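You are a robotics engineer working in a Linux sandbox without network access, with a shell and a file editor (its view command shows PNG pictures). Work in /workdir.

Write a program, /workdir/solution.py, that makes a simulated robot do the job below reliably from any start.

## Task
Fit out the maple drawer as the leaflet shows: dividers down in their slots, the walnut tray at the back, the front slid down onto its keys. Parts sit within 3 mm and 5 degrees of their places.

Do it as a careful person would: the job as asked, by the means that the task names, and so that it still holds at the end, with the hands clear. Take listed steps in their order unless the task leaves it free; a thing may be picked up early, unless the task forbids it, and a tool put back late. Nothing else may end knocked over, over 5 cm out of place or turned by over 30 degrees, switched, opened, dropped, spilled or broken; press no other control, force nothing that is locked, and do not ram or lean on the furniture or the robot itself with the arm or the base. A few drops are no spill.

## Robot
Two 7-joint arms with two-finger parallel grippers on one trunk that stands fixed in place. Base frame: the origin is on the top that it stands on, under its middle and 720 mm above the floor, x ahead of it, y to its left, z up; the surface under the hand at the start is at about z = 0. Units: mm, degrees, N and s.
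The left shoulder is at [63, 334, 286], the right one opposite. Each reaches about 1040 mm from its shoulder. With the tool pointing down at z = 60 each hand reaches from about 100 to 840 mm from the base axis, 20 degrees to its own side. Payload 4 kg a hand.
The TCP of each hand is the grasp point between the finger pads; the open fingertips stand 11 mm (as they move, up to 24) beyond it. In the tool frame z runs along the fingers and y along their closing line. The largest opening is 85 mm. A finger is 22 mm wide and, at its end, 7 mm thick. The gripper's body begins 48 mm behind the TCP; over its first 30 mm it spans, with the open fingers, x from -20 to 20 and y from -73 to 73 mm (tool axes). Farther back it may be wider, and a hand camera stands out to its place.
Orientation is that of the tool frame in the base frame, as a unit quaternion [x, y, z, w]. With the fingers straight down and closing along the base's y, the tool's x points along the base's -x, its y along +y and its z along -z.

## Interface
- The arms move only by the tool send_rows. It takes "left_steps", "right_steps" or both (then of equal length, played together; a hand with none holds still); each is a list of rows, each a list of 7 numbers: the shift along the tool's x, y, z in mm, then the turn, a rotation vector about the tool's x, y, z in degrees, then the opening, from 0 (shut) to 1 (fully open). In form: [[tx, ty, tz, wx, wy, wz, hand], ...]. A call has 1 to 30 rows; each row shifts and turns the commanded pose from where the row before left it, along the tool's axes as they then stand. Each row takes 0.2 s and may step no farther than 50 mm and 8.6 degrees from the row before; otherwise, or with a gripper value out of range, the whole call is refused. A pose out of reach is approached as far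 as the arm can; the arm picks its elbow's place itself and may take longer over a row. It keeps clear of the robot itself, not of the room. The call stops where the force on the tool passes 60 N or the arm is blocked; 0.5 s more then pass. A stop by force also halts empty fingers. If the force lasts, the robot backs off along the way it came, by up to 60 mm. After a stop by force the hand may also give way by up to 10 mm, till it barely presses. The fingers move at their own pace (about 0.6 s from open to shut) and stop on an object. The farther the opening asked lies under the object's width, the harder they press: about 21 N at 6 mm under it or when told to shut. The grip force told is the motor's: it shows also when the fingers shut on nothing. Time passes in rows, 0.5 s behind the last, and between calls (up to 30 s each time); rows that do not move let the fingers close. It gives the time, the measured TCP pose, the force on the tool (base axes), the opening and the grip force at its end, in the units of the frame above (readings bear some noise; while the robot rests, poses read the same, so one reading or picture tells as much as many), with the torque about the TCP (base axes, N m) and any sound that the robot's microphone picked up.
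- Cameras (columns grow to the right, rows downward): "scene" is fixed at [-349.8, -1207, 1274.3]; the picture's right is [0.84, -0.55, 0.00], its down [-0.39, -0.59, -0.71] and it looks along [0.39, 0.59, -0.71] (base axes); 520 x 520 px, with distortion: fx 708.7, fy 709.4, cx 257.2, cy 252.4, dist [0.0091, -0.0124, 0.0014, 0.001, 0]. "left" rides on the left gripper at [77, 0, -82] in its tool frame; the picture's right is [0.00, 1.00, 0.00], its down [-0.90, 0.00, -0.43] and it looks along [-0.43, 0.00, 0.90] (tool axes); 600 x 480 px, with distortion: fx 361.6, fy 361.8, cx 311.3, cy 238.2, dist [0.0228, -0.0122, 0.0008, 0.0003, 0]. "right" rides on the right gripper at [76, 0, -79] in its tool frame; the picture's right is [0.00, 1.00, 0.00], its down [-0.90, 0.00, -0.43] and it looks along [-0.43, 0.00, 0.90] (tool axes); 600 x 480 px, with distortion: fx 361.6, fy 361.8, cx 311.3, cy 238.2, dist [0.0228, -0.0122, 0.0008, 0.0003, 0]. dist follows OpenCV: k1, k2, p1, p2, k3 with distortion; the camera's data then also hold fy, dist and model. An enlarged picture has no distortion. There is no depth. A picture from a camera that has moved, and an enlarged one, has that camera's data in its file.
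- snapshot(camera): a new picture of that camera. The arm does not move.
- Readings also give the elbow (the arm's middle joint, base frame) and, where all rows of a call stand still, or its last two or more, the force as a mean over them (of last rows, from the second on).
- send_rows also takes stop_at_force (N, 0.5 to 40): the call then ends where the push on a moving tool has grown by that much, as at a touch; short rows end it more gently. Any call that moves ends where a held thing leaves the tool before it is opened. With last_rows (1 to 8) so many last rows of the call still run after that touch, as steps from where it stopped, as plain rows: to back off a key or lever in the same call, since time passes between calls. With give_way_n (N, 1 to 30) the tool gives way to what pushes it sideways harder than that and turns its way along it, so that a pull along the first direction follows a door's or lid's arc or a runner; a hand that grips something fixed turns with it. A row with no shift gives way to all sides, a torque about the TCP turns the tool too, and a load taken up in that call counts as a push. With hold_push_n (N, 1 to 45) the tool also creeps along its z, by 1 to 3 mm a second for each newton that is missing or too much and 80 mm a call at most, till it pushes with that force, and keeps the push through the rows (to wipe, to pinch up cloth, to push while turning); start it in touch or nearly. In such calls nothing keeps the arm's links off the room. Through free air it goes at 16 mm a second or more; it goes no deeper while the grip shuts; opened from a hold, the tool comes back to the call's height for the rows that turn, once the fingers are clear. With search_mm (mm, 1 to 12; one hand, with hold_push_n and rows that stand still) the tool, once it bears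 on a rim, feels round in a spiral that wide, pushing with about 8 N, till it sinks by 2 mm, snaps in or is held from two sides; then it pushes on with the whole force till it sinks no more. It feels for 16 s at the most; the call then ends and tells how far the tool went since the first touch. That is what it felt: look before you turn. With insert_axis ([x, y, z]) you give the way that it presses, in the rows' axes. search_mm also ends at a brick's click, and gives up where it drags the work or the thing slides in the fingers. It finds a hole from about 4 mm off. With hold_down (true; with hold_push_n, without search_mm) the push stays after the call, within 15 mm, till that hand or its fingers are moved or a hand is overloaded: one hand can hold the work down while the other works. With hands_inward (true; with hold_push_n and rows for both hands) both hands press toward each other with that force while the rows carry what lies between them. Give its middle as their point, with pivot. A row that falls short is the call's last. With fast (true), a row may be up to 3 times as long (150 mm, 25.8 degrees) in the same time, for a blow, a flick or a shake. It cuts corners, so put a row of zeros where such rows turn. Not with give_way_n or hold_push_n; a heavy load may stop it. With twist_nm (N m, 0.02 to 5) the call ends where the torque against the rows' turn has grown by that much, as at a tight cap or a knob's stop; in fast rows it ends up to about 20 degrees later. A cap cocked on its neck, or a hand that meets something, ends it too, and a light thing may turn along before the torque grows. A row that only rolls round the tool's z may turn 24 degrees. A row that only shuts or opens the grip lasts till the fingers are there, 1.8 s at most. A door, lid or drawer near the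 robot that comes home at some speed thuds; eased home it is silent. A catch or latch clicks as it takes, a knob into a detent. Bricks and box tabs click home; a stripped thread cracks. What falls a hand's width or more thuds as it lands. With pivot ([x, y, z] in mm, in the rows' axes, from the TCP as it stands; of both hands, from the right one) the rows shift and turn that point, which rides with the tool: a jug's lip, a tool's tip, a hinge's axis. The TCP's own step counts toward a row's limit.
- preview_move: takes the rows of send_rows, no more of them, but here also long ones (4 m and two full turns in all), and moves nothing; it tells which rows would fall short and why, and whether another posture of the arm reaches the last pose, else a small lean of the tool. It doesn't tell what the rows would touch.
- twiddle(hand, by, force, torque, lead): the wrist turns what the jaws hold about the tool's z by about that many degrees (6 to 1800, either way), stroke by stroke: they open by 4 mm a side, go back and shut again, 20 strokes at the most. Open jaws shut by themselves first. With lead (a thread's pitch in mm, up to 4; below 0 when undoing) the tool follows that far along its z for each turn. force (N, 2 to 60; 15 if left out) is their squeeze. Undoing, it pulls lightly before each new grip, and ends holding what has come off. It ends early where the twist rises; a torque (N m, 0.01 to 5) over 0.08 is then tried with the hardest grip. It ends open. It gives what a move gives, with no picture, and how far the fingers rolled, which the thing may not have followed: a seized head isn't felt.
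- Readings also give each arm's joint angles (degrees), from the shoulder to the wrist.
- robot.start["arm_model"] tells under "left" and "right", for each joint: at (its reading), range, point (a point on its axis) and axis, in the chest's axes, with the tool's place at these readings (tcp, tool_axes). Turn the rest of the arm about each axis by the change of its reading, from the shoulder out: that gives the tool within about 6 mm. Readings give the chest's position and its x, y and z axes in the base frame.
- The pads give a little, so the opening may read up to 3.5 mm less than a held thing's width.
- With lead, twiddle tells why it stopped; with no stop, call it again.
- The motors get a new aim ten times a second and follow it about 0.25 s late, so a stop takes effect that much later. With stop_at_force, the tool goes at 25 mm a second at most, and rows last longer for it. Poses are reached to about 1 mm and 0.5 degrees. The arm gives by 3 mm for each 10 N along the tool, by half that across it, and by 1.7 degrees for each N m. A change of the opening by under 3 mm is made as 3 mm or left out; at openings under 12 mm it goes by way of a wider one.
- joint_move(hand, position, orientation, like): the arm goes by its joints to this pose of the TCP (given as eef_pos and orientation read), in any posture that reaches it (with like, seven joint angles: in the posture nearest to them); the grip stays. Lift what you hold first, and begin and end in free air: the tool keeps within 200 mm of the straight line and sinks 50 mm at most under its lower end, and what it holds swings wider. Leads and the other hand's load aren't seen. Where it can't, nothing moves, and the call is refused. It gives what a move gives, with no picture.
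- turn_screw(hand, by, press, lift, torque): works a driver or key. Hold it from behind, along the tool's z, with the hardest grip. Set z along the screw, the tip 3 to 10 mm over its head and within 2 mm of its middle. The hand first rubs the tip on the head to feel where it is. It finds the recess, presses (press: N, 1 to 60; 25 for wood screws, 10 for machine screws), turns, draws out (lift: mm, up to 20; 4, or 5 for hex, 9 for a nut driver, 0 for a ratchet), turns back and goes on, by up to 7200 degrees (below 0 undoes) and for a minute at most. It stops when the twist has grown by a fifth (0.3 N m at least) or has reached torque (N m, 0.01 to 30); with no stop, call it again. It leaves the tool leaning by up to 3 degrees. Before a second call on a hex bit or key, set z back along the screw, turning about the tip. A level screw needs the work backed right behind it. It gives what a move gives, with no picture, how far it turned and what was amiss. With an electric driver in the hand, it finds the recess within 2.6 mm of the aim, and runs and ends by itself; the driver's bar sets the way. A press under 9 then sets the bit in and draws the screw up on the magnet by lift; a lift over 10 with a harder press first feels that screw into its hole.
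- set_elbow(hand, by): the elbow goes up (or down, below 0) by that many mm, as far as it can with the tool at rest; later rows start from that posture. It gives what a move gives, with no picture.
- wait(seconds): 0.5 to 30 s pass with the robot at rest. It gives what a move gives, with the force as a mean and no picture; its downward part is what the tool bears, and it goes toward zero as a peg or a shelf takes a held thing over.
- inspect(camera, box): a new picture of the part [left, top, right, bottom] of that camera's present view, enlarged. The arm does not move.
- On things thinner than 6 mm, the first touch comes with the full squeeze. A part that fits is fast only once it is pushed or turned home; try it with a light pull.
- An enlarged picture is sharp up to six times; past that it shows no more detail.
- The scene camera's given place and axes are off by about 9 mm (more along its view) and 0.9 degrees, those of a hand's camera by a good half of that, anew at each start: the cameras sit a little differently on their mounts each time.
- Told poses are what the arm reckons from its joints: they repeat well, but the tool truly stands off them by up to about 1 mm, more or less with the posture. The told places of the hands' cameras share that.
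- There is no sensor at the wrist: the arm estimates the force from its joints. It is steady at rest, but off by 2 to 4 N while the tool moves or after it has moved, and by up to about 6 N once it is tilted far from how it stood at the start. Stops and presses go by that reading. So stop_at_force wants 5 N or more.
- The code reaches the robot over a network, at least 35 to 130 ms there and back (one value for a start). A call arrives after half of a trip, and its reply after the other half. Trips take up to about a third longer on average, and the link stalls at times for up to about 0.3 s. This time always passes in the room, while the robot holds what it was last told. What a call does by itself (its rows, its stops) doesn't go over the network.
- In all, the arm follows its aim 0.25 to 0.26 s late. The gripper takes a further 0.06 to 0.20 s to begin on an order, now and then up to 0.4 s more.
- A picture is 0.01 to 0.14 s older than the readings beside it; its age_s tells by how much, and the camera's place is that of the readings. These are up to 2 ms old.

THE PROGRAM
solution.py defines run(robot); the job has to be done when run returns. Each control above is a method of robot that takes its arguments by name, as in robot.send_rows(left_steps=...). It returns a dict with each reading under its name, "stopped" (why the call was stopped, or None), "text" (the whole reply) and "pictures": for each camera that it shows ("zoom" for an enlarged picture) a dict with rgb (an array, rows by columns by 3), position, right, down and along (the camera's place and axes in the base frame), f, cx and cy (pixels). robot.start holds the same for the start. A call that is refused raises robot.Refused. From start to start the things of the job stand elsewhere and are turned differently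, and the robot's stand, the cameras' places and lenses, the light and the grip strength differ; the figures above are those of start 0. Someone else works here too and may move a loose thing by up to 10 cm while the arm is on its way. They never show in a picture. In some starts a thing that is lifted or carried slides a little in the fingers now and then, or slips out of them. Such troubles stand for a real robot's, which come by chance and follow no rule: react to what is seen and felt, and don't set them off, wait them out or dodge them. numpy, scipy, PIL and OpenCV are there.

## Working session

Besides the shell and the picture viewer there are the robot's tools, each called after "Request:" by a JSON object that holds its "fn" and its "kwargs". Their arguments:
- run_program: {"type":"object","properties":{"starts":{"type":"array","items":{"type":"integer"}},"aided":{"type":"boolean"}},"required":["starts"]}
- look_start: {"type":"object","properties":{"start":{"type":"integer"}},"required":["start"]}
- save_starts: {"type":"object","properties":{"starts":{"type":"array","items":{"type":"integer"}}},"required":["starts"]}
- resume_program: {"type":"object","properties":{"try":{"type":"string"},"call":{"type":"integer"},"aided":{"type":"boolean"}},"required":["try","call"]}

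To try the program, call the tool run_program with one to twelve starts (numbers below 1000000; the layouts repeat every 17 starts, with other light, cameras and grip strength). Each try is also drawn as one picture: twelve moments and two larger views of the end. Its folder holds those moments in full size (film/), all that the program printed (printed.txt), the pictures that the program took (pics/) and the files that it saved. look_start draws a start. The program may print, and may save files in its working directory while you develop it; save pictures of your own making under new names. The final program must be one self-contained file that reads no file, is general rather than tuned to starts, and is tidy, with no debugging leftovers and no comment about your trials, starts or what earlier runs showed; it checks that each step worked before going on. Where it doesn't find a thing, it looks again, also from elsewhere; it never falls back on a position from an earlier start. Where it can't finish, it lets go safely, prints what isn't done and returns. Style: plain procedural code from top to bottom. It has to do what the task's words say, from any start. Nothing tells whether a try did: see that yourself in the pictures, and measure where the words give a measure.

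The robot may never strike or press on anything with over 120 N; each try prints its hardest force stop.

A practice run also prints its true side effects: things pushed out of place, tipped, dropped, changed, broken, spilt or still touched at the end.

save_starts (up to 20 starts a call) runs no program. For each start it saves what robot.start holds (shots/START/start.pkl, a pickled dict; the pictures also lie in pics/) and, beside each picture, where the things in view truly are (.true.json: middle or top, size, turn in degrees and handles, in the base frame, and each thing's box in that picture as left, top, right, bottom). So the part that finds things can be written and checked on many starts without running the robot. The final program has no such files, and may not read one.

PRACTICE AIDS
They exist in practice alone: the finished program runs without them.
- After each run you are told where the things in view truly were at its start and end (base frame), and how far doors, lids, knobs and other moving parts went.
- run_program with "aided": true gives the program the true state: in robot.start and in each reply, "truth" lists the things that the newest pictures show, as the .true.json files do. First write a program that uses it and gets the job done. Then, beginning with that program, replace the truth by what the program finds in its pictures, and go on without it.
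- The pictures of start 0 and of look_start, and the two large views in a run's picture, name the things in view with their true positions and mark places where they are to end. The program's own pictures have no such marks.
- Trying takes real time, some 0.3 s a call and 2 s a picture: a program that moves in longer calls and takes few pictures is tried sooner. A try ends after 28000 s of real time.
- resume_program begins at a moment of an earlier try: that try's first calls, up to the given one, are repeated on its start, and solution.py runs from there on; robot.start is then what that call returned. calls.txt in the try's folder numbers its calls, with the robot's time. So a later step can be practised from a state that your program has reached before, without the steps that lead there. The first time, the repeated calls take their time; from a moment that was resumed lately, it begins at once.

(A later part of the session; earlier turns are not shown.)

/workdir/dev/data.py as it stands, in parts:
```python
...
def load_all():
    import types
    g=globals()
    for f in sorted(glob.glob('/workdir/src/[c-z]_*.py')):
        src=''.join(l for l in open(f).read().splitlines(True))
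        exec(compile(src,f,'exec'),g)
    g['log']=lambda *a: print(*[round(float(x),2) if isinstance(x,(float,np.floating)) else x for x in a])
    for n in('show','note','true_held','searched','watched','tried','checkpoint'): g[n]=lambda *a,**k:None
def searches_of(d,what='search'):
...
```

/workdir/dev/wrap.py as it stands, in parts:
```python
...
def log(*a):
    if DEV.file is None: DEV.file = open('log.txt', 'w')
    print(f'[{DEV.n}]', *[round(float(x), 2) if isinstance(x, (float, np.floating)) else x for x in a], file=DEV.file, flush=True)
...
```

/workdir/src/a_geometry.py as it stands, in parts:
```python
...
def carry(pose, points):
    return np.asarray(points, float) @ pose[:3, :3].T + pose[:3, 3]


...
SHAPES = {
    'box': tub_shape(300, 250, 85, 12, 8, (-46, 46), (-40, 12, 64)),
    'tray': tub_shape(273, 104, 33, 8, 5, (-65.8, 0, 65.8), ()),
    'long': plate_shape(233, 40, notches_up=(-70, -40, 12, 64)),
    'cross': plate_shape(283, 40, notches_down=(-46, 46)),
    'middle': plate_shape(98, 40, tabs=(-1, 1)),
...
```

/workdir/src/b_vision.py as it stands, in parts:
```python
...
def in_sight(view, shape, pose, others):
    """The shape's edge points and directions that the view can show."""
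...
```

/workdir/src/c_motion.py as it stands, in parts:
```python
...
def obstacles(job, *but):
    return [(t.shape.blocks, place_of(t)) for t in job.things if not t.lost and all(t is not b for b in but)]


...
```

```bash
cd /workdir; cat src/b_vision.py
```

```text
# ---------------------------------------------------------------- seeing

def make_view(picture):
    """A picture without distortion, with the told pose of the hand that took it."""
    lens = np.array([[picture['f'], 0, picture['cx']],
                     [0, picture.get('fy', picture['f']), picture['cy']], [0, 0, 1]])
    image = np.sqrt(picture['rgb'].astype(np.float32) + 8)
    if picture.get('dist') is not None:
        maps = cv2.initUndistortRectifyMap(lens, np.array(picture['dist'], float), None, lens,
                                           image.shape[1::-1], cv2.CV_32FC1)
        image = cv2.remap(image, *maps, cv2.INTER_CUBIC, borderMode=cv2.BORDER_REPLICATE)
    axes = Rotation.from_matrix(np.stack([picture[k] for k in ('right', 'down', 'along')], 1))
    eye = frame(axes.as_matrix(), picture['position'])
    return SimpleNamespace(image=image, lens=lens, eye=eye, hand=eye @ inv(MOUNT), blockers=[],
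                           field=edge_field(image, 0.8))


def edge_field(image, blur):
    """For each pixel, how clear an edge it lies on, times (cos, sin) of twice its direction."""
    image = cv2.GaussianBlur(image, (0, 0), blur)
    gx, gy = cv2.Sobel(image, cv2.CV_32F, 1, 0), cv2.Sobel(image, cv2.CV_32F, 0, 1)
    field = np.dstack([(gx * gx - gy * gy).sum(2), (2 * gx * gy).sum(2)])
    power = norm(field, axis=2)
    floor = 6 * np.median(power[power > 0]) + 0.5 * cv2.GaussianBlur(power, (0, 0), 2.5)
    return field / (power + floor)[..., None]


def pixels(view, seen):
    """Where points, given in the camera's frame, lie in its picture."""
    depth = np.maximum(seen[..., 2:], 1)
    return seen[..., :2] / depth * view.lens.diagonal()[:2] + view.lens[:2, 2]


def behind(blocks, eye, points):
    """Which points the blocks hide from the eye; all in the blocks' frame."""
    ray = eye - points
    ray[np.abs(ray) < 1e-9] = 1e-9
    low = (blocks[:, None, 0] + 0.2 - points) / ray
    high = (blocks[:, None, 1] - 0.2 - points) / ray
    enter, leave = np.minimum(low, high).max(2), np.maximum(low, high).min(2)
    return ((leave > np.maximum(enter, 0)) & (enter < 1)).any(0)


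def in_sight(view, shape, pose, others):
    """The shape's edge points and directions that the view can show."""
    seen = carry(inv(view.eye) @ pose, shape.points)
    spot = pixels(view, seen)
    good = (seen[:, 2] > 20) & (spot > 6).all(1) & (spot < np.array(view.image.shape[1::-1]) - 7).all(1)
    for blocks, place in [(shape.blocks, pose)] + view.blockers + list(others):
        good &= ~behind(blocks, (inv(place) @ view.eye)[:3, 3], carry(inv(place) @ pose, shape.points))
    slant = norm(np.cross(seen, shape.ways @ (inv(view.eye) @ pose)[:3, :3].T), axis=1) / norm(seen, axis=1)
    good &= slant > 0.2
    return shape.points[good], shape.ways[good]


def projected(view, poses, points, ways):
    """Pixels of edge points for each of several poses, and the edges' unit normals there."""
    poses = (inv(view.eye) @ poses).astype(np.float32)
    turns = poses[:, :3, :3].transpose(0, 2, 1)
    seen = points.astype(np.float32) @ turns + poses[:, None, :3, 3]
    way = ways.astype(np.float32) @ turns
    run = way[..., :2] * seen[..., 2:] - seen[..., :2] * way[..., 2:]
    run /= np.sqrt((run * run).sum(2, keepdims=True)) + 1e-6
    return pixels(view, seen), run[..., ::-1] * np.float32([-1, 1])


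def agreement(sights, poses):
    """For each pose, how well the edge points in sight lie on edges of the pictures (up to 1)."""
    total, count = np.zeros(len(poses)), 0
    for view, points, ways in sights:
        if len(points):
            spot, normal = projected(view, poses, points, ways)
            field = cv2.remap(view.field, spot.astype(np.float32), None, cv2.INTER_LINEAR)
            nx, ny = normal[..., 0], normal[..., 1]
            total += (field[..., 0] * (nx * nx - ny * ny) + field[..., 1] * 2 * nx * ny).sum(1)
            count += len(points)
    return total / (count + 5)


def settle(views, shape, pose, spread, others=(), tries=600):
    """The best of many poses within about the spread (six numbers) of a guess, and its score."""
    chance = np.random.default_rng(0)
    best, width, score = np.zeros((1, 6)), np.array(spread, float), 0.0
    for _ in range(5):
        sights = [(view, *in_sight(view, shape, pose @ shift(*best[0]), others)) for view in views]
        thin = 1 + sum(len(sight[1]) for sight in sights) // 400
        sights = [(view, points[::thin], ways[::thin]) for view, points, ways in sights]
        steps = np.vstack([best, best[chance.integers(len(best), size=tries)]
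                           + chance.uniform(-1, 1, (tries, 6)) * width])
        poses = np.tile(np.eye(4), (len(steps), 1, 1))
        poses[:, :3, :3] = Rotation.from_rotvec(steps[:, 3:], degrees=True).as_matrix()
        poses[:, :3, 3] = steps[:, :3]
        scores = agreement(sights, pose @ poses)
        best, score = steps[np.argsort(-scores)[:8]], scores.max()
        width *= 0.45
        tries = max(200, tries // 2)
    return pose @ shift(*best[0]), score


def nearest_edges(view, spot, normal, reach):
    """How far along each normal the clearest edge within reach lies, and whether there is one."""
    steps = np.arange(-reach - 1.5, reach + 1.6, 0.5)
    line = spot[:, None] + steps[:, None] * normal[:, None]
    along = (normal[:, ::-1] * [1, -1])[:, None]
    profile = sum(cv2.remap(view.image, (line + k * along).astype(np.float32), None, cv2.INTER_CUBIC)
                  for k in (-2, -1, 0, 1, 2)) / 5
    slope = norm(profile[:, 2:] - profile[:, :-2], axis=2)
    left, middle, right = slope[:, :-2], slope[:, 1:-1], slope[:, 2:]
    steps = steps[2:-2]
    peaks = middle * (middle >= left) * (middle > right) * np.exp(-(steps / reach) ** 2)
    pick = np.arange(len(spot)), peaks.argmax(1)
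    bend = np.minimum(left[pick] - 2 * middle[pick] + right[pick], -1e-6)
    return steps[pick[1]] + 0.25 * (left - right)[pick] / bend, peaks[pick] > 0.2


def refine(views, shape, pose, doubt, others=(), guess=None):
    """Lay the shape's edges on those of the pictures. doubt says how far the pose may leave the guess."""
    guess = pose if guess is None else guess
    weight = 1 / np.maximum(doubt, 1e-3) ** 2
    nudges = np.array([np.eye(4)] + [shift(*row) for row in 0.2 * np.eye(6)])
    for reach in (3, 2, 1.5, 1.5):
        slopes, misses = [np.zeros((0, 6))], [np.zeros(0)]
        for view in views:
            points, ways = in_sight(view, shape, pose, others)
            if len(points):
                spot, normal = projected(view, pose @ nudges, points, ways)
                zoom = max(1.0, view.lens[0, 0] / 700)
                miss, found = nearest_edges(view, spot[0], normal[0], reach * zoom)
                slopes.append(((spot[1:] - spot[0]) * normal[0]).sum(2).T[found] / 0.2 / zoom)
                misses.append(miss[found] / zoom)
        slope, miss = np.vstack(slopes), np.concatenate(misses)
        step, away = np.zeros(6), numbers(inv(guess) @ pose)
        for _ in range(6):
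            trust = 1 / (0.4 ** 2 + (miss - slope @ step) ** 2 * (3 / reach) ** 2)
            step = np.linalg.solve((slope.T * trust) @ slope + np.diag(weight),
                                   (slope.T * trust) @ miss - weight * away)
        pose = pose @ shift(*step)
    return pose


def score_of(views, shape, pose, others=()):
    return agreement([(view, *in_sight(view, shape, pose, others)) for view in views], pose[None])[0]


def evidence(views, shape, pose, others):
    """How many edge points speak for a pose, less those that speak against it."""
    sights = [(view, *in_sight(view, shape, pose, others)) for view in views]
    return (agreement(sights, pose[None])[0] - 0.2) * sum(len(sight[1]) for sight in sights)


def candidates(views, shape, height, count):
    """Level poses at which the outline of the shape's top shows best, anywhere in the pictures."""
    cell, size = 2.5, 400
    eye, look = views[0].eye[:3, 3], views[0].eye[:3, :3] @ [0, -0.15, 1]
    corner = (eye + look * (height - eye[2]) / look[2])[:2] - cell * size / 2
    plane = np.array([[cell, 0, corner[0]], [0, cell, corner[1]], [0, 0, height], [0, 0, 1]])
    flags, field = cv2.INTER_LINEAR | cv2.WARP_INVERSE_MAP, 0
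    for view in views:
        warp = view.lens @ (inv(view.eye) @ plane)[:3]
        flat = cv2.warpPerspective(cv2.GaussianBlur(view.image, (0, 0), 0.6), warp, (size, size), flags=flags)
        keep = cv2.erode(cv2.warpPerspective(view.keep, warp, (size, size), flags=flags), np.ones((3, 3)))
        field += edge_field(flat, 0.7) * (keep & cv2.erode(np.uint8(flat[..., 0] > 0), np.ones((7, 7))))[..., None]
    spectrum = fft.fft2(field[..., 0] + np.complex64(1j) * field[..., 1])
    top = (shape.points[:, 2] > -13) & (shape.ways[:, 2] == 0)
    points = (shape.points[top, 0] + 1j * shape.points[top, 1]) / cell
    normals = -(shape.ways[top, 0] + 1j * shape.ways[top, 1]) ** 2
    best, heading = np.zeros((size, size), np.float32), np.zeros((size, size))
    for yaw in np.arange(0, 180, 1.5):
        turn = np.exp(1j * np.radians(yaw))
        spots = np.round(points * turn)
        stamp = np.zeros((size, size), np.complex64)
        np.add.at(stamp, (spots.imag.astype(int), spots.real.astype(int)), normals * turn ** 2)
        score = fft.ifft2(spectrum * fft.fft2(stamp).conj()).real
        heading[score > best] = yaw
        best = np.maximum(best, score)
    rows, columns = np.nonzero(best == cv2.dilate(best, np.ones((5, 5))))
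    order = np.argsort(-best[rows, columns])[:count]
    return [shift(*(corner + cell * np.array([columns[k], rows[k]])), height, rz=heading[rows[k], columns[k]])
            for k in order]


def clearance(points, others):
    """The least distance of the points from the blocks; below zero inside one."""
    least = 99.0
    for blocks, place in others:
        local = carry(inv(place), points)
        out = np.maximum(blocks[:, None, 0] - local, local - blocks[:, None, 1])
        least = min(least, (norm(np.maximum(out, 0), axis=2) + np.minimum(out.max(2), 0)).min())
    return least


def without_known(view, others):
    """The view with the fingers and the edges of known things wiped out."""
    keep = np.ones(view.image.shape[:2], np.uint8)
    for blocks, place in others:
        points, _ = in_sight(view, block_shape(blocks, 1.5), place, others)
        keep[tuple(np.round(pixels(view, carry(inv(view.eye) @ place, points))).astype(int).T[::-1])] = 0
    for corners in carry(inv(view.eye) @ view.hand, corners_of(view.blockers[0][0][2:])).reshape(-1, 8, 3):
        cv2.fillConvexPoly(keep, cv2.convexHull(pixels(view, corners).astype(np.int32)), 0)
    keep = cv2.erode(keep, np.ones((3, 3)))
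    return SimpleNamespace(**{**vars(view), 'field': view.field * keep[..., None], 'keep': keep})


def locate(view, shape, height, others=(), spread=(5, 5, 1, 0, 0, 1.5), count=10):
    """Look for an upright thing all over a picture, where nothing else stands: its best pose and score."""
    free = [pose for pose in candidates([without_known(view, others)], shape, height, 5 * count)
            if clearance(carry(pose, shape.points), others) > -2 and abs(pose[1, 3]) < 700]
    found = [settle([view], shape, pose @ turn, spread, others, 300)
             for pose in free[:count] for turn in (np.eye(4), HALF_TURN)]
    return max(found + [(np.eye(4), 0.0)], key=lambda entry: entry[1])


def edges_in_space(views, spot, count):
    """Straight edges near a spot that the views agree on, as pairs of ends, the best first."""
    heights, shares = np.arange(0, 150, 2.0), np.linspace(0.05, 0.95, 7, dtype=np.float32)[:, None]
    found = []
    for view in views:
        eye = view.eye[:3, 3]
        for ends in cv2.createLineSegmentDetector().detect(np.uint8(15 * view.image.mean(2)))[0].reshape(-1, 2, 2):
            rays = np.c_[ends, [1, 1]] @ inv(view.lens).T @ view.eye[:3, :3].T
            trace = np.clip(ends[0] + shares * (ends[1] - ends[0]), 0, np.array(view.keep.shape[::-1]) - 1).astype(int)
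            known = view.keep[trace[:, 1], trace[:, 0]].mean() < 0.5
            if known or norm(ends[1] - ends[0]) < 18 or rays[:, 2].max() > -0.3:
                continue
            places = eye + rays[:, None] * ((heights - eye[2]) / rays[:, 2:])[..., None]
            if norm(places.mean((0, 1))[:2] - spot[:2]) > 240:
                continue
            total = 0
            for other in views:
                if other is not view:
                    first, last = pixels(other, carry(inv(other.eye), places)).astype(np.float32)
                    run = (last - first[:, None]).reshape(-1, 1, 2)
                    field = cv2.remap(other.field, np.repeat(first, len(last), 0)[:, None] + shares * run,
                                      None, cv2.INTER_LINEAR).mean(1)
                    dx, dy = run[:, 0].T
                    total += (field[:, 0] * (dy * dy - dx * dx) - field[:, 1] * 2 * dx * dy) / (dx * dx + dy * dy + 1)
            low, high = divmod(total.argmax(), len(heights))
            found.append((total.max() * norm(ends[1] - ends[0]) ** 0.3, places[0, low], places[1, high]))
    edges = []
    for _, start, end in sorted(found, key=lambda entry: -entry[0]):
        if len(edges) < count and all(norm(np.cross([start - a, end - a], b - a), axis=1).max() > 1.5 * norm(b - a)
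                                      for a, b in edges):
            edges.append((start, end))
    return edges


def flips(shape):
    """The four ways in which a part fills the same space."""
    middle = shift(z=-shape.size[2] / 2)
    return [middle @ turn @ inv(middle) for turn in (np.eye(4), HALF_TURN, DOWN, DOWN @ HALF_TURN)]


def without_paper(view):
    """The view with the leaflet wiped out: what is pale, and stands behind the work."""
    rows, columns = np.indices(view.keep.shape)
    rays = np.dstack([columns, rows, np.ones_like(rows)]) @ inv(view.lens).T @ view.eye[:3, :3].T
    far = view.eye[0, 3] + rays[..., 0] * view.eye[2, 3] / np.maximum(-rays[..., 2], 0.01) > 500
    pale = np.uint8(far & (view.image[..., 0] < 1.17 * view.image[..., 2]) & (view.image[..., 2] > 5))
    keep = view.keep & (1 - cv2.dilate(cv2.morphologyEx(pale, cv2.MORPH_OPEN, np.ones((3, 3))), np.ones((9, 9))))
    return SimpleNamespace(**{**vars(view), 'field': view.field * keep[..., None], 'keep': keep})


def flat_guesses(views, shape):
    """Poses of a part that lies on its broad side, on the table or on the rails of a rack."""
    length, width, height = shape.size
    if width > height:
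        return [candidates(views, shape, height + z, 30) for z in (0, 20)]
    face = block_shape([((-length / 2, -height / 2, -20), (length / 2, height / 2, 0))], 4)
    return [[pose @ shift(0, -height / 2, -width / 2, rx=90) for pose in candidates(views, face, width + z, 30)]
            for z in (0, 20)]


def edge_guesses(views, hull, spot, possible):
    """Poses of a block that has one of its long edges on an edge in space, the best first."""
    length, width, _ = np.ptp(hull.blocks[0], axis=0)
    sights = [(view, hull.points, hull.ways) for view in views]
    rolls = np.array([shift(rx=roll) @ shift(y=side * width / 2) for roll in range(0, 360, 3) for side in (-1, 1)])
    guesses = []
    for start, end in edges_in_space(views, spot, 40):
        way = (end - start) / norm(end - start)
        line = frame(Rotation.align_vectors([way], [[1, 0, 0]])[0].as_matrix(), (start + end) / 2)
        play = abs(length - norm(end - start)) / 2
        poses = np.vstack([line @ shift(x) @ rolls for x in np.linspace(-play, play, 3 + min(8, int(play / 4)))])
        scores = agreement(sights, poses)
        for k in np.argsort(-scores)[:12]:
            if possible(poses[k], hull, -5):
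                guesses.append((scores[k], poses[k]))
                break
    return [pose for _, pose in sorted(guesses, key=lambda entry: -entry[0])]


def locate_anyhow(views, shape, spot, last, others, solids, shunned):
    """Look for a part that may lie in any way: flat, as it was last, or along any edge. Gives its pose and score."""
    length, width, height = shape.size
    is_front = shape is SHAPES['front']
    bare = [without_known(view, others) for view in views]
    if not is_front:
        bare = [without_paper(view) for view in bare]
    hull = block_shape([((-length / 2, -width / 2, -height), (length / 2, width / 2, 0))], length / 11)

    def possible(pose, body, least, most=np.inf):
        return (least < clearance(carry(pose, body.points), solids) < most
                and all(norm(carry(pose, [0, 0, -height / 2]) - middle) > 20 for middle in shunned))

    def best_of(poses, ways, spread, count):
        poses = [settle(bare, shape, pose @ flip, spread, others, 400)[0]
                 for pose in poses for flip in flips(shape)[:ways]]
        poses = [pose for pose in poses if possible(pose, shape, -3.5, 6)]
        return sorted(poses, key=lambda pose: -evidence(bare, shape, pose, others))[:count]

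    poses = [last] + edge_guesses(bare, hull, spot, possible)[:10]
    for flat in flat_guesses(bare, shape):
        poses += [pose for pose in flat if possible(pose, hull, -3, 6)][:3]
    poses = best_of(poses, 1 + is_front, (8, 2, 2, 4, 1.5, 1.5), 3)
    poses = best_of(poses, 4, (5, 4, 2, 20, 0.7, 0.7), 2)
    poses = best_of(poses, 4, (height / 10, 1, height / 10, 3, 0.5, 0.5), 1)
    if not poses:
        return np.eye(4), 0.0
    pose = refine(views, shape, poses[0], (2, 2, 2, 3, 2, 2), others)
    pose = max((pose @ flip for flip in flips(shape)),
               key=lambda pose: evidence(bare, shape, pose, others) * (1 + 0.015 * np.sum(pose[:3, :3] * last[:3, :3])))
    return pose, score_of(bare, shape, pose, others)


def at_rest(shape, pose):
    """A board that shows nearly flat on the table lies quite flat on it."""
    if carry(pose, shape.points)[:, 2].max() > 11:
        return pose
    middle = carry(pose, [0, 0, -shape.size[2] / 2])
    flat = shift(*middle[:2], 3, rz=np.degrees(np.arctan2(pose[1, 0], pose[0, 0]))) @ shift(rx=90 * np.sign(pose[2, 1]))
    return flat @ shift(z=shape.size[2] / 2)
```

```bash
cd /workdir; grep -v -E "STOP.*changed by|travel|unwind|refit box" runs/027_start10/log.txt | awk -F'[][]' '$2>=590 && $2<=862' | cut -c1-190 | head -130
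```

```text
[590] closed 6.1 28.1 [-0.8   0.39 -0.81  0.09 -0.08  0.09] [-0.5, 1.0, -0.2]
[592] STOP forced drop []
[592] DROPPED slat [419.39  10.94 153.62]
[607] SEARCH slat 0.54 [ 413.1   -77.17   72.09    0.85 -107.32 -108.77]
[607] LIES [419.0, -92.0, 71.0] -159.0 tilt 86 found [418. -90.  71.] tilt 86 OK
[607] grip slat left UNFIT 81/91 w 6.0 [-38.   0.  14. 122.   0. 133.] room 1.0 turn 37
[611] hold: nudge [-15.   0.   0.] -24 -1.0
[619] nudged [-18.81   0.5    0.89] [4.0, 0.4, 5.2]
[628] SEARCH slat 0.55 [ 397.85  -79.13   72.4    -1.12 -105.24 -112.16]
[628] LIES [407.0, -122.0, 67.0] -180.0 tilt 0 found [402. -92.  71.] tilt 84 WRONG
[628] grip slat left UNFIT 80/93 w 6.0 [-38.   0.  14. 127.   0. 127.] room 1.5 turn 28
[638] refit slat 0.58 [ 1.72  0.24  1.42  0.36  0.39 -0.07]
[641] closed 0.0 24.1 [-1.54  1.23  1.16  0.12 -0.18  0.1 ] [-0.2, -0.2, 0.6]
[657] SEARCH slat 0.59 [ 420.14  -77.4    71.71    1.13 -105.34 -111.12]
[657] LIES [424.0, -91.0, 71.0] -159.0 tilt 85 found [425. -91.  70.] tilt 84 OK
[657] grip slat left UNFIT 81/104 w 6.0 [-38.   0.  14.   0.  95.   0.] room 1.0 turn 155
[657] hold: nudge [-15.   0.   0.] -24 -1.0
[665] nudged [-20.66   0.49   1.8 ] [1.3, 0.9, 4.0]
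[674] SEARCH slat 0.47 [459.84   2.72  79.22 114.28 116.39  22.52]
[674] LIES [413.0, -121.0, 67.0] -179.0 tilt 0 found [455.   3.  92.] tilt 158 WRONG
[685] SEARCH slat 0.58 [ 401.88  -78.11   72.53   -0.68 -105.83 -111.92]
[685] LIES [413.0, -121.0, 67.0] -179.0 tilt 0 found [406. -91.  71.] tilt 84 WRONG
[685] grip slat left UNFIT 80/108 w 6.0 [-38.   0.  14. 127.   0. 127.] room 1.5 turn 29
[695] refit slat 0.57 [ 0.7  -0.14  1.46  0.03  0.22  0.04]
[698] closed 0.0 23.8 [ 0.58 -2.12 -4.31  0.23  0.3  -0.22] [0.5, -1.0, 7.8]
[714] SEARCH slat 0.57 [ 419.54  -78.42   71.57   -0.86 -106.31 -111.85]
[714] LIES [423.0, -92.0, 71.0] -161.0 tilt 85 found [424. -92.  70.] tilt 84 OK
[714] grip slat right UNFIT 54/54 w 28.0 [24. -0. 14. 89. 16. 16.] room 4.5 turn 10
[714] hold: nudge [ 0. 35.  0.] -19 -0.97
[719] nudged [ 0.13 45.56 -1.9 ] [-0.4, 0.7, -0.6]
[730] SEARCH slat 0.56 [ 418.27  -73.56   71.69    0.92 -107.24 -108.99]
[730] LIES [422.0, -87.0, 71.0] -159.0 tilt 87 found [423. -87.  71.] tilt 86 OK
[730] grip slat left UNFIT 81/128 w 6.0 [-38.   0.  14.   0.  85.   0.] room 1.0 turn 144
[730] hold: nudge [-12.99  -7.5    0.  ] -24 -1.0
[735] nudged [-16.49 -10.67   0.54] [1.9, 3.6, 4.9]
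[744] SEARCH slat 0.54 [ 403.57  -81.94   72.36   -0.24 -105.33 -110.3 ]
[744] LIES [416.0, -122.0, 67.0] -177.0 tilt 0 found [408. -95.  71.] tilt 84 WRONG
[744] grip slat left UNFIT 81/112 w 6.0 [-38.   0.  14. 133.   0. 122.] room 1.0 turn 24
[744] grip slat left UNFIT 54/70 w 28.0 [ -32.   -0.   14.  -30.  110. -110.] room 0.9 turn 92
[744] hold: nudge [-15.   0.   0.] -24 -1.0
[752] nudged [-18.82  -0.04   1.34] [3.5, 3.1, 5.0]
[761] SEARCH slat 0.53 [ 385.12  -83.     72.42   -0.63 -105.2  -111.24]
[761] LIES [399.0, -123.0, 67.0] -178.0 tilt 0 found [389. -96.  71.] tilt 84 WRONG
[761] grip slat left UNFIT 62/68 w 28.0 [-32.  -7.  14.  81.  47.  47.] room 4.5 turn 124
[767] refit slat 0.68 [ 0.31 -0.18  1.51 -0.01  0.15  0.01]
[784] SEARCH slat 0.56 [ 389.12  -81.81   72.57    0.72 -104.81 -110.  ]
[784] LIES [404.0, -121.0, 67.0] -176.0 tilt 0 found [394. -95.  71.] tilt 84 WRONG
[784] grip slat right UNFIT 55/65 w 28.0 [-32.  -0.  14.  88.  20.  20.] room 0.9 turn 20
[786] refit slat 0.74 [ 0.33  0.39 -0.05  0.15 -0.1  -0.  ]
[789] closed 28.6 30.0 [ 0.52  0.79 -0.85  0.52 -0.06  0.02] [0.1, -4.2, 10.5]
[790] hold out -10.39 [ 372.06    9.84  229.74  -23.44  -59.6  -149.1 ] [ 0.    0.   -4.65  0.   -0.    0.  ]
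[794] swing 0.46 [ 1.49  0.68  1.65  0.32 -4.82  0.26]
[794] refit slat 0.49 [ 0.03 -0.07 -0.07 -0.52  0.01  0.27]
[794] TRUESLIP [-1.9  1.4  1.7] tilt 47
[794] grip slat left fit -20/-20 w 6.0 [-0.  0. 20.  0. -0.  0.] room 4.5 turn 4
[796] refit slat 0.54 [-0.79 -0.12 -0.02 -0.02 -0.    0.49]
[799] closed 6.1 28.5 [-0.44  0.82 -0.6  -0.35 -0.19  0.07] [3.2, -0.7, 0.8]
[804] TRUESLIP [-0.9  1.8  2.9] tilt 5
[804] refit slat 0.48 [-0.    0.21  0.    0.    0.   -0.15]
[804] refit tray 0.25 [-0.93 -0.06  0.45  0.04  0.07 -0.07]
[806] anchor 0.16 [ 0.46 -5.11  3.48] [-0.04 -1.    0.  ]
[808] anchor 0.15 [ 2.82 -1.67  1.28] [-0.53 -0.85  0.  ]
[808] hold: set down [ 350.   -300.     33.37  -90.    155.88    0.  ]
[827] SEARCH slat 0.59 [ 351.69 -303.64   27.32    0.29    0.03   60.6 ]
[827] LIES [403.0, -121.0, 67.0] -176.0 tilt 0 found [ 352. -304.   13.] tilt 0 WRONG
[827] grip slat right fit -20/-19 w 6.0 [-0.  0. 20.  0. -0.  0.] room 4.5 turn 123
[830] refit slat 0.75 [ 0.06  0.05  0.05  0.03 -0.    0.03]
[833] closed 6.1 28.7 [-0.11 -0.31  0.07  0.09 -0.02 -0.31] [-0.6, 0.4, -0.2]
[836] TRUE [ 0.9 -0.5  0.9] tilt 1
[836] refit slat 0.57 [-0.   -0.06 -0.    0.   -0.   -0.18]
[836] refit tray 0.27 [-0.87  0.06  0.53  0.    0.03 -0.05]
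[838] anchor 0.12 [-0.79  2.55 -1.19] [0.04 1.   0.  ]
[840] anchor 0.16 [0.23 1.58 0.4 ] [-0.46  0.89 -0.  ]
[843] TRUE [ 0.8 -0.3  0.5] tilt 0
[843] refit slat 0.53 [-0.   -0.02 -0.   -0.   -0.   -0.03]
[843] refit tray 0.27 [-0.94 -0.19  0.65  0.04  0.07 -0.05]
[843] moved [0. 0. 0. 0. 0. 0.]
[844] LOWERED 1 [ 0.08  0.5  23.82 -0.21  0.29 -0.07] [-0.4, 0.0, 0.7]
[848] TRUESLIP [ 0.6 -0.5  2.4] tilt 10
[848] refit slat 0.39 [ 0.   -0.01  0.   -0.    0.   -0.03]
[848] refit tray 0.26 [-0.64  0.1   0.39  0.04  0.04 -0.02]
[850] anchor 0.14 [-0.9   2.    0.45] [ 0.05  1.   -0.  ]
[854] anchor 0.19 [-3.79 -0.44 -0.73] [-0.46  0.89 -0.01]
[857] TRUESLIP [0.6 0.2 3.1] tilt 10
[857] refit slat 0.4 [ 0.    0.03  0.   -0.    0.    0.07]
[857] refit tray 0.25 [-0.71  0.05  0.27  0.02  0.05  0.01]
[859] anchor 0.14 [-0.87  1.43 -1.96] [0.05 1.   0.  ]
[861] anchor 0.19 [-2.42 -4.78 -2.98] [-0.46  0.89  0.  ]
[861] hold: set down [ 450.   -300.     32.59 -155.88   90.      0.  ]
```

```bash
cd /workdir; cat dev/mksearch.py dev/evalsearch.py dev/evaltray.py dev/mktray.py; cat dev/data.py | head -40; nproc; ls -la /tmp/*.pkl /workdir/*.pkl 2>/dev/null; df -h /workdir | tail -1
```

```text
# collects distinct search cases (with truth) into /tmp/S/*.pkl
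exec(open('/workdir/dev/data.py').read()); load_all()
import os
os.makedirs('/tmp/S',exist_ok=True)
for d in sys.argv[1:]:
    try: S=searches_of(d)
    except Exception as e: print(d,e); continue
    seen={}
    for k,s in enumerate(S):
        if not s.truth: continue
        T=s.truth[0]; key=(s.kind,tuple(np.round(np.array(T['centre'])/4)))
        off=norm(np.array(T['centre'][:2])-s.spot[:2])
        if s.kind in('tray','front') and T['tilt']==0 and seen.get(s.kind) and '021' not in d: continue
        if seen.get(key,0)>=(1 if off<230 else 2) : continue
        seen[key]=seen.get(key,0)+1; seen[s.kind]=1
        for v in s.views: v.image=v.image.astype(np.float16); del v.field
        pickle.dump(s,open(f'/tmp/S/{d[5:]}_{k:02d}.pkl','wb'))
# usage: evalsearch.py [glob] : reruns the general finder on stored cases; prints the bad ones
exec(open('/workdir/dev/data.py').read()); load_all()
from multiprocessing import Pool
def mid(kind,P):
    b=SHAPES[kind].blocks.reshape(-1,3); return carry(P,(b.min(0)+b.max(0))/2)
def case(f):
    s=pickle.load(open(f,'rb'))
    for v in s.views: v.image=v.image.astype(np.float32); v.field=edge_field(v.image,.8)
    return s
def one(f):
    s=case(f); t=time.time(); o=obstacles(s.job)+s.job.racks
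    P,sc=locate_anyhow(s.views,SHAPES[s.kind],s.spot,shift(*s.spot),o,o+[TABLE],[])
    T=min(s.truth,key=lambda T:norm(mid(s.kind,P)-T['centre'])); tilt=np.degrees(np.arccos(np.clip(P[2,2],-1,1)))
    ok=norm(mid(s.kind,P)-T['centre'])<3.5
    return ok,sc,f"{f[7:-4]} {s.kind} true {T['centre']} {T['tilt']} off {norm(np.array(T['centre'][:2])-s.spot[:2]):.0f} found {mid(s.kind,P).round()} {tilt:.0f} score {sc:.2f} {'OK' if ok else 'WRONG'} {time.time()-t:.0f}s"
if __name__=='__main__':
    cv2.setNumThreads(1)
    with Pool(2) as p: R=p.map(one,sorted(glob.glob('/tmp/S/'+(sys.argv[1:] or ['*'])[0]+'.pkl')),1)
    for ok,sc,l in R:
        if not ok or sc<.45: print(l)
    print(sum(r[0] for r in R),'of',len(R),'scores',np.percentile([r[1] for r in R if r[0]],[0,10,50,100]))
exec(open('dev/data.py').read()); load_all()
from multiprocessing import Pool
cv2.setNumThreads(1)
D=pickle.load(open('/tmp/T.pkl','rb'))
def setup(c):
    job=pickle.loads(c.job)
    for t in job.things: t.shape=SHAPES[t.kind]
    v=SimpleNamespace(**vars(c.view)); v.image=v.image.astype(np.float32); v.field=edge_field(v.image,.8)
    next(h for h in job.hands if h.name==c.hand).pose=v.hand
    return job,v,next(t for t in job.things if t.kind=='tray')
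log=lambda *a:None
def one(c):
    job,v,tray=setup(c); still_there(job,[v],job.box)
    B=true_pose(c.box)
    if (B[:3,0]@job.box.pose[:3,0])<0: B=B@shift(y=-6)@HALF_TURN
    true=carry(inv(B),c.tray['centre'])[:2]; out=[]
    for dx in (-1.5,1.5):
        tray.pose=shift(true[0]+dx,true[1]+dx,-4)@shift(rz=0 if tray.pose[0,0]>0 else 180)
        if 'see_tray' in globals(): see_tray(job,[v],tray)
        else: refit(job,[v],tray,(3,5,1,0,0,1),(3,5,.5,.1,.1,1))
        out.append(tray.pose[:2,3]-true)
    return np.r_[true,out[0],out[1]]
if __name__=='__main__':
    with Pool(2) as p: R=np.array(p.map(one,D,4))
    print(len(R),'true x',np.percentile(R[:,0],[0,10,50,90,100]),'true y',np.percentile(R[:,1],[0,10,50,90,100]))
    E=np.vstack([R[:,2:4],R[:,4:6]])
    for k in (0,1): print('xy'[k],'err pct 50 90 97 100',np.percentile(np.abs(E[:,k]),[50,90,97,100]))
    print('start dependence x',np.percentile(np.abs(R[:,2]-R[:,4]),[50,90,97,100]),'y',np.percentile(np.abs(R[:,3]-R[:,5]),[50,90,97,100]))
    for c,r in zip(D,R):
        if np.abs(r[2:]).max()>2: print(c.run,c.view.n,c.low,r.round(1))
# own-hand views of the tray while a slat is lined up
exec(open('dev/data.py').read()); load_all()
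out=[]
for d in sys.argv[1:]:
    C=calls_of(d)
    idx={c[2].get('n'):i for i,c in enumerate(C) if isinstance(c[2],dict)}
    seen=set()
    for w in searches_of(d,'watch'):
        if w.kind!='slat': continue
        job=w.job; hand=next(h for h in job.hands if h.name==w.spot); i=idx[w.views[0].n]
        own=[k for k in range(len(C)) if C[k][0]=='snapshot' and C[k][1]['camera']==hand.name]
        for j in (max(k for k in own if k<i), min([k for k in own if k>i]+[10**6])):
            if j in seen or j>i+8: continue
            seen.add(j)
            v=make_view(pic_of(C,j)); v.n=C[j][2]['n']; v.told=v.eye; v.eye=v.eye@hand.mount
            v.blockers=[(gripper_blocks(w.score)[:-1],v.hand)]
            T=C[j][2].get('truth',[])
            tt=[t for t in T if 'tray' in t['name']]; tb=[t for t in T if 'box' in t['name']]
            if not tt or not tb: continue
            v.image=v.image.astype(np.float16); v.field=None
            out.append(SimpleNamespace(view=v,job=pickle.dumps(job),hand=hand.name,tray=tt[0],box=tb[0],run=d,low=j>i))
pickle.dump(out,open('/tmp/T.pkl','wb')); print(len(out))
import sys,pickle,json,glob,time,numpy as np,cv2
np.set_printoptions(precision=2,suppress=True,linewidth=200)
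for f in sorted(glob.glob('/workdir/src/[ab]_*.py')): exec(compile(open(f).read(),f,'exec'))
def truth_of(k):
    T={}
    for f in glob.glob(f'/workdir/shots/{k%17}/pics/*.true.json'):
        for t in json.load(open(f))['things']: T[(t['name'],tuple(t['centre']))]=t
    return list(T.values())
def kind_of(n):
    for k in('box','tray','long','cross','middle','side','slat','front','leaflet'):
        if k in n: return k
def true_pose(t):
    k=kind_of(t['name']); P=shift(*t['centre'][:2],t['foot_top_z'][1],rz=t['yaw'])
    return P@shift(y={"box":3,"front":12}.get(k,0))
def load(d):
    S={}
    for s in pickle.load(open(d+'/shots.pkl','rb')):
        p=dict(s['pic'])
        if p['rgb'].ndim<3: p['rgb']=cv2.imdecode(p['rgb'],1)
        S[s['name']]=p
    return S
def draw(view,items,sc=1.5):
    im=np.clip(view.image**2-8,0,255).astype(np.uint8)[:,:,::-1]
    im=cv2.resize(im,None,fx=sc,fy=sc,interpolation=cv2.INTER_CUBIC)
    for shape,pose,*o in items:
        pts,_=in_sight(view,shape,pose,o[0] if o else ())
        for u in pixels(view,carry(inv(view.eye)@pose,pts)):
            cv2.circle(im,tuple(int(round(v*16)) for v in (u+.5)*sc-.5),12,(255,0,0),-1,cv2.LINE_AA,4)
    return im
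def mont(ims,name,cols=2):
    ims=[cv2.resize(i,ims[0].shape[1::-1]) for i in ims]
    while len(ims)%cols: ims.append(ims[0]*0)
    cv2.imwrite(name,np.vstack([np.hstack(ims[i:i+cols]) for i in range(0,len(ims),cols)]))
def calls_of(d):
    C=pickle.load(open(d+'/calls.pkl','rb'))
    return C
def pic_of(C,n):
    p=dict(list(C[n][2]['pictures'].values())[0]); p['rgb']=cv2.imdecode(p['rgb'],1); return p
def load_all():
    import types
2
-rw-r--r-- 1 agent agent       4282 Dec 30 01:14 /tmp/Ms.pkl
-rw-r--r-- 1 agent agent       4282 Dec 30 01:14 /tmp/Ms2.pkl
-rw-r--r-- 1 agent agent  201920692 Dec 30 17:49 /tmp/T.pkl
-rw-r--r-- 1 agent agent  380341749 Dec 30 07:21 /tmp/W.pkl
-rw-r--r-- 1 agent agent 1901921230 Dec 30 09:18 /tmp/W2.pkl
-rw-r--r-- 1 agent agent   23174554 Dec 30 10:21 /tmp/c105.pkl
-rw-r--r-- 1 agent agent       9318 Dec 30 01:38 /tmp/cal.pkl
-rw-r--r-- 1 agent agent     171221 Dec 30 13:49 /tmp/job2.pkl
-rw-r--r-- 1 agent agent        278 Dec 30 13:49 /tmp/pose2.pkl
/dev/vda        252G   13G   69G  16% /
```

```bash
cd /workdir; sed -n 40,80p dev/data.py; cat > dev/evalphantom.py <<'E'
exec(open('/workdir/dev/data.py').read()); load_all()
from multiprocessing import Pool
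def one(d):
    out=[]
    try: S=searches_of(d)
    except Exception as e: return out
    for k,s in enumerate(S):
        if s.score<0.33 or s.kind in ('tray','front'): continue
        sh=SHAPES[s.kind]; o=obstacles(s.job)+s.job.racks
        mid=carry(s.pose,[0,0,-sh.size[2]/2])
        err=min([norm(mid-T['centre']) for T in s.truth]+[999])
        n=[len(in_sight(v,sh,s.pose,o)[0]) for v in s.views]
        out.append((d,k,s.kind,s.score,np.array(n)/len(sh.points),err,mid))
    return out
if __name__=='__main__':
    cv2.setNumThreads(1)
    with Pool(2) as p: R=sum(p.map(one,sorted(glob.glob('runs/02[0-37]_*')),1),[])
    pickle.dump(R,open('/tmp/PH.pkl','wb'))
    ok=np.array([r[5]<5 for r in R]); sc=np.array([r[3] for r in R]); fr=np.array([r[4].mean() for r in R])
    im=np.full((600,900,3),255,np.uint8)
    for o,a,b in zip(ok,fr,sc): cv2.circle(im,(int(a*1100),int(600-(b-.3)*1100)),3,(0,160,0) if o else (0,0,255),-1)
    for a in np.arange(0,.81,.1): cv2.putText(im,f'{a:.1f}',(int(a*1100),595),0,.4,(0,0,0)); cv2.putText(im,f'{a:.1f}',(0,int(600-(a-.3)*1100)),0,.4,(0,0,0))
    cv2.imwrite('/tmp/ph.png',im); print(len(R),ok.sum())
E
timeout 560 python3 dev/evalphantom.py
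```

```text
    import types
    g=globals()
    for f in sorted(glob.glob('/workdir/src/[c-z]_*.py')):
        src=''.join(l for l in open(f).read().splitlines(True))
        exec(compile(src,f,'exec'),g)
    g['log']=lambda *a: print(*[round(float(x),2) if isinstance(x,(float,np.floating)) else x for x in a])
    for n in('show','note','true_held','searched','watched','tried','checkpoint'): g[n]=lambda *a,**k:None
def searches_of(d,what='search'):
    C=calls_of(d); out=[]
    for tag,slim,kind,spot,pose,score,ts,job in pickle.load(open(d+'/notes.pkl','rb'))[0]:
        if tag!=what: continue
        views=[]
        for n,eye,blockers in slim:
            c=next(i for i,c in enumerate(C) if isinstance(c[2],dict) and c[2].get('n')==n)
            v=make_view(pic_of(C,c)); v.told=v.eye; v.eye=eye; v.blockers=blockers; v.n=n; views.append(v)
        job=pickle.loads(job)
        for t in job.things: t.shape=SHAPES[t.kind]
        job.racks=[(RACKS[k].blocks,p) for k,(b,p) in zip((1,0),job.racks)]
        out.append(SimpleNamespace(views=views,kind=kind,spot=spot,pose=pose,score=score,truth=ts,job=job,run=d))
    return out
326 158
```

View /tmp/ph.png

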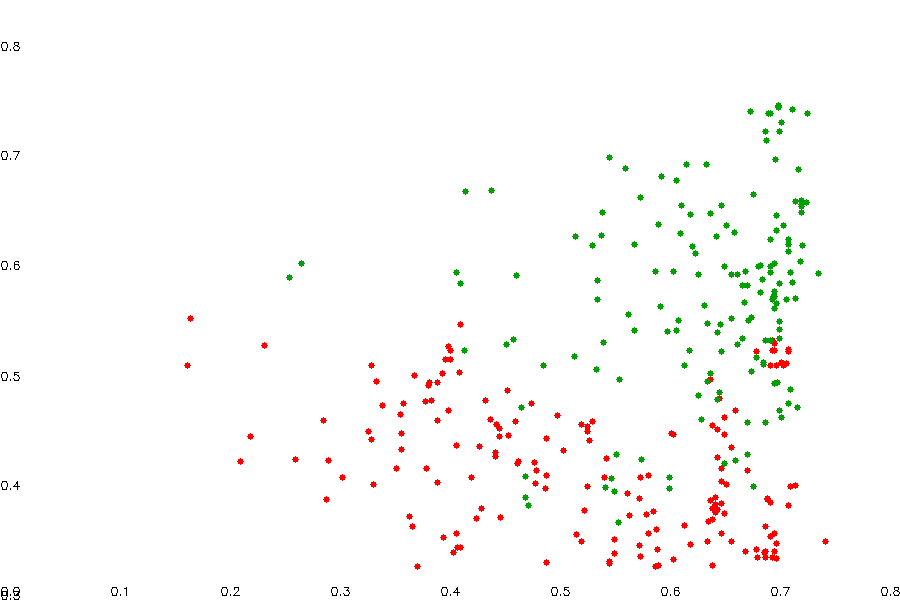

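```bash
cd /workdir; sed -n 1,44p dev/wrap.py; grep -h "refit tray" runs/02[37]_start*/log.txt | awk '{print $4}' | sort -n | uniq -c | awk '{printf "%s:%s ", $2,$1}'; echo; python3 - <<'E'
import re,glob
v=[]
for f in glob.glob('/workdir/runs/02[0-37]_*/log.txt'):
    on=False
    for l in open(f):
        if '=====' in l: on='slat' in l
        if on and 'refit tray' in l and '027_start10' not in f: v.append(float(l.split()[3]))
import numpy as np; print(len(v),np.percentile(v,[0,1,5,25,50,100]))
E
```

```text
# ======== development wrapper (not part of the final program)
import os, pickle, traceback, time, base64, zlib
np.set_printoptions(precision=2, suppress=True, linewidth=220, legacy='1.25')
DEV = SimpleNamespace(n=0, calls=[], job=None, file=None, notes=[], points={}, drop=False, rng=np.random.default_rng(globals().get('SEED', 0)), dropped=[])
def log(*a):
    if DEV.file is None: DEV.file = open('log.txt', 'w')
    print(f'[{DEV.n}]', *[round(float(x), 2) if isinstance(x, (float, np.floating)) else x for x in a], file=DEV.file, flush=True)
def _bare(job): return SimpleNamespace(**{k: v for k, v in vars(job).items() if k not in ('robot', 'reply')})
def checkpoint(job): DEV.points[DEV.n] = pickle.dumps(_bare(job))
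def resumed(job):
    if 'STATE' in globals():
        old = pickle.loads(zlib.decompress(base64.b64decode(STATE))); old.robot = job.robot; DEV.n = STATE_CALL
        for t in old.things: t.shape = SHAPES[t.kind]
        old.racks = [(RACKS[k].blocks, p) for k, (b, p) in zip((1, 0), old.racks)]
        old.tried = []; old.reply = job.robot.wait(seconds=0.5); job = old
    DEV.job = job
    if 'prepare' in globals(): prepare(job)
    return job
def note(view, hand): view.n = DEV.n; view.mount = hand.mount
def show(view, items, tag='', sc=1.5):
    im = np.clip(view.image**2-8, 0, 255).astype(np.uint8)[:, :, ::-1]
    im = cv2.resize(im, None, fx=sc, fy=sc, interpolation=cv2.INTER_CUBIC)
    for shape, pose, *o in items:
        pts, _ = in_sight(view, shape, pose, o[0] if o else ())
        for u in pixels(view, carry(inv(view.eye)@pose, pts)):
            cv2.circle(im, tuple(int(round(v*16)) for v in (u+.5)*sc-.5), 14, (255, 0, 0), -1, cv2.LINE_AA, 4)
    cv2.putText(im, f'{view.n} {tag}', (5, 25), 0, .8, (0, 0, 255), 2)
    cv2.imwrite(f'fit{view.n:03d}{tag}.jpg', im)
def _true(kind, near, back=1):
    ts = [t for c in DEV.calls[-back:] if isinstance(c[2], dict) for t in c[2].get('truth', []) if kind in t['name']]
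    return min(ts, key=lambda t: norm(np.array(t['centre'])-near)) if ts else None
def _mid(thing, P):
    b = thing.shape.blocks.reshape(-1, 3); return carry(P, (b.min(0)+b.max(0))/2)
def true_held(job, view, thing):
    P = place_of(thing); mid = _mid(thing, P); t = _true(thing.kind, mid)
    if t:
        d = (np.array(t['centre'])-mid)@P[:3, :3]
        log('TRUE' + ('SLIP' if norm(d) > 3 or t['tilt'] > 1 else ''), d.round(1), 'tilt', t['tilt'])
def searched(job, views, thing, spot, pose, score):
    mid = _mid(thing, pose); ts = {tuple(t['centre']): t for c in DEV.calls[-9:] if isinstance(c[2], dict) for t in c[2].get('truth', []) if thing.kind in t['name']}
    known = [middle_of(t) for t in job.things if t.kind == thing.kind and t is not thing]
    ts = [t for c, t in ts.items() if all(norm(np.array(c)-k) > 5 for k in known)]
0.13:1 0.17:1 0.2:1 0.21:1 0.23:1 0.25:4 0.26:1 0.27:3 0.28:1 0.35:1 0.39:1 0.44:1 0.45:1 0.46:1 0.47:2 0.48:2 0.5:2 0.51:4 0.52:7 0.53:8 0.54:8 0.55:13 0.56:15 0.57:14 0.58:20 0.59:23 0.6:25 0.61:18 0.62:18 0.63:12 0.64:5 0.65:8 0.66:6 0.67:6 0.68:2 0.69:4 0.7:2 0.72:3 0.74:1 
155 [0.44   0.4654 0.5    0.555  0.59   0.7   ]
```

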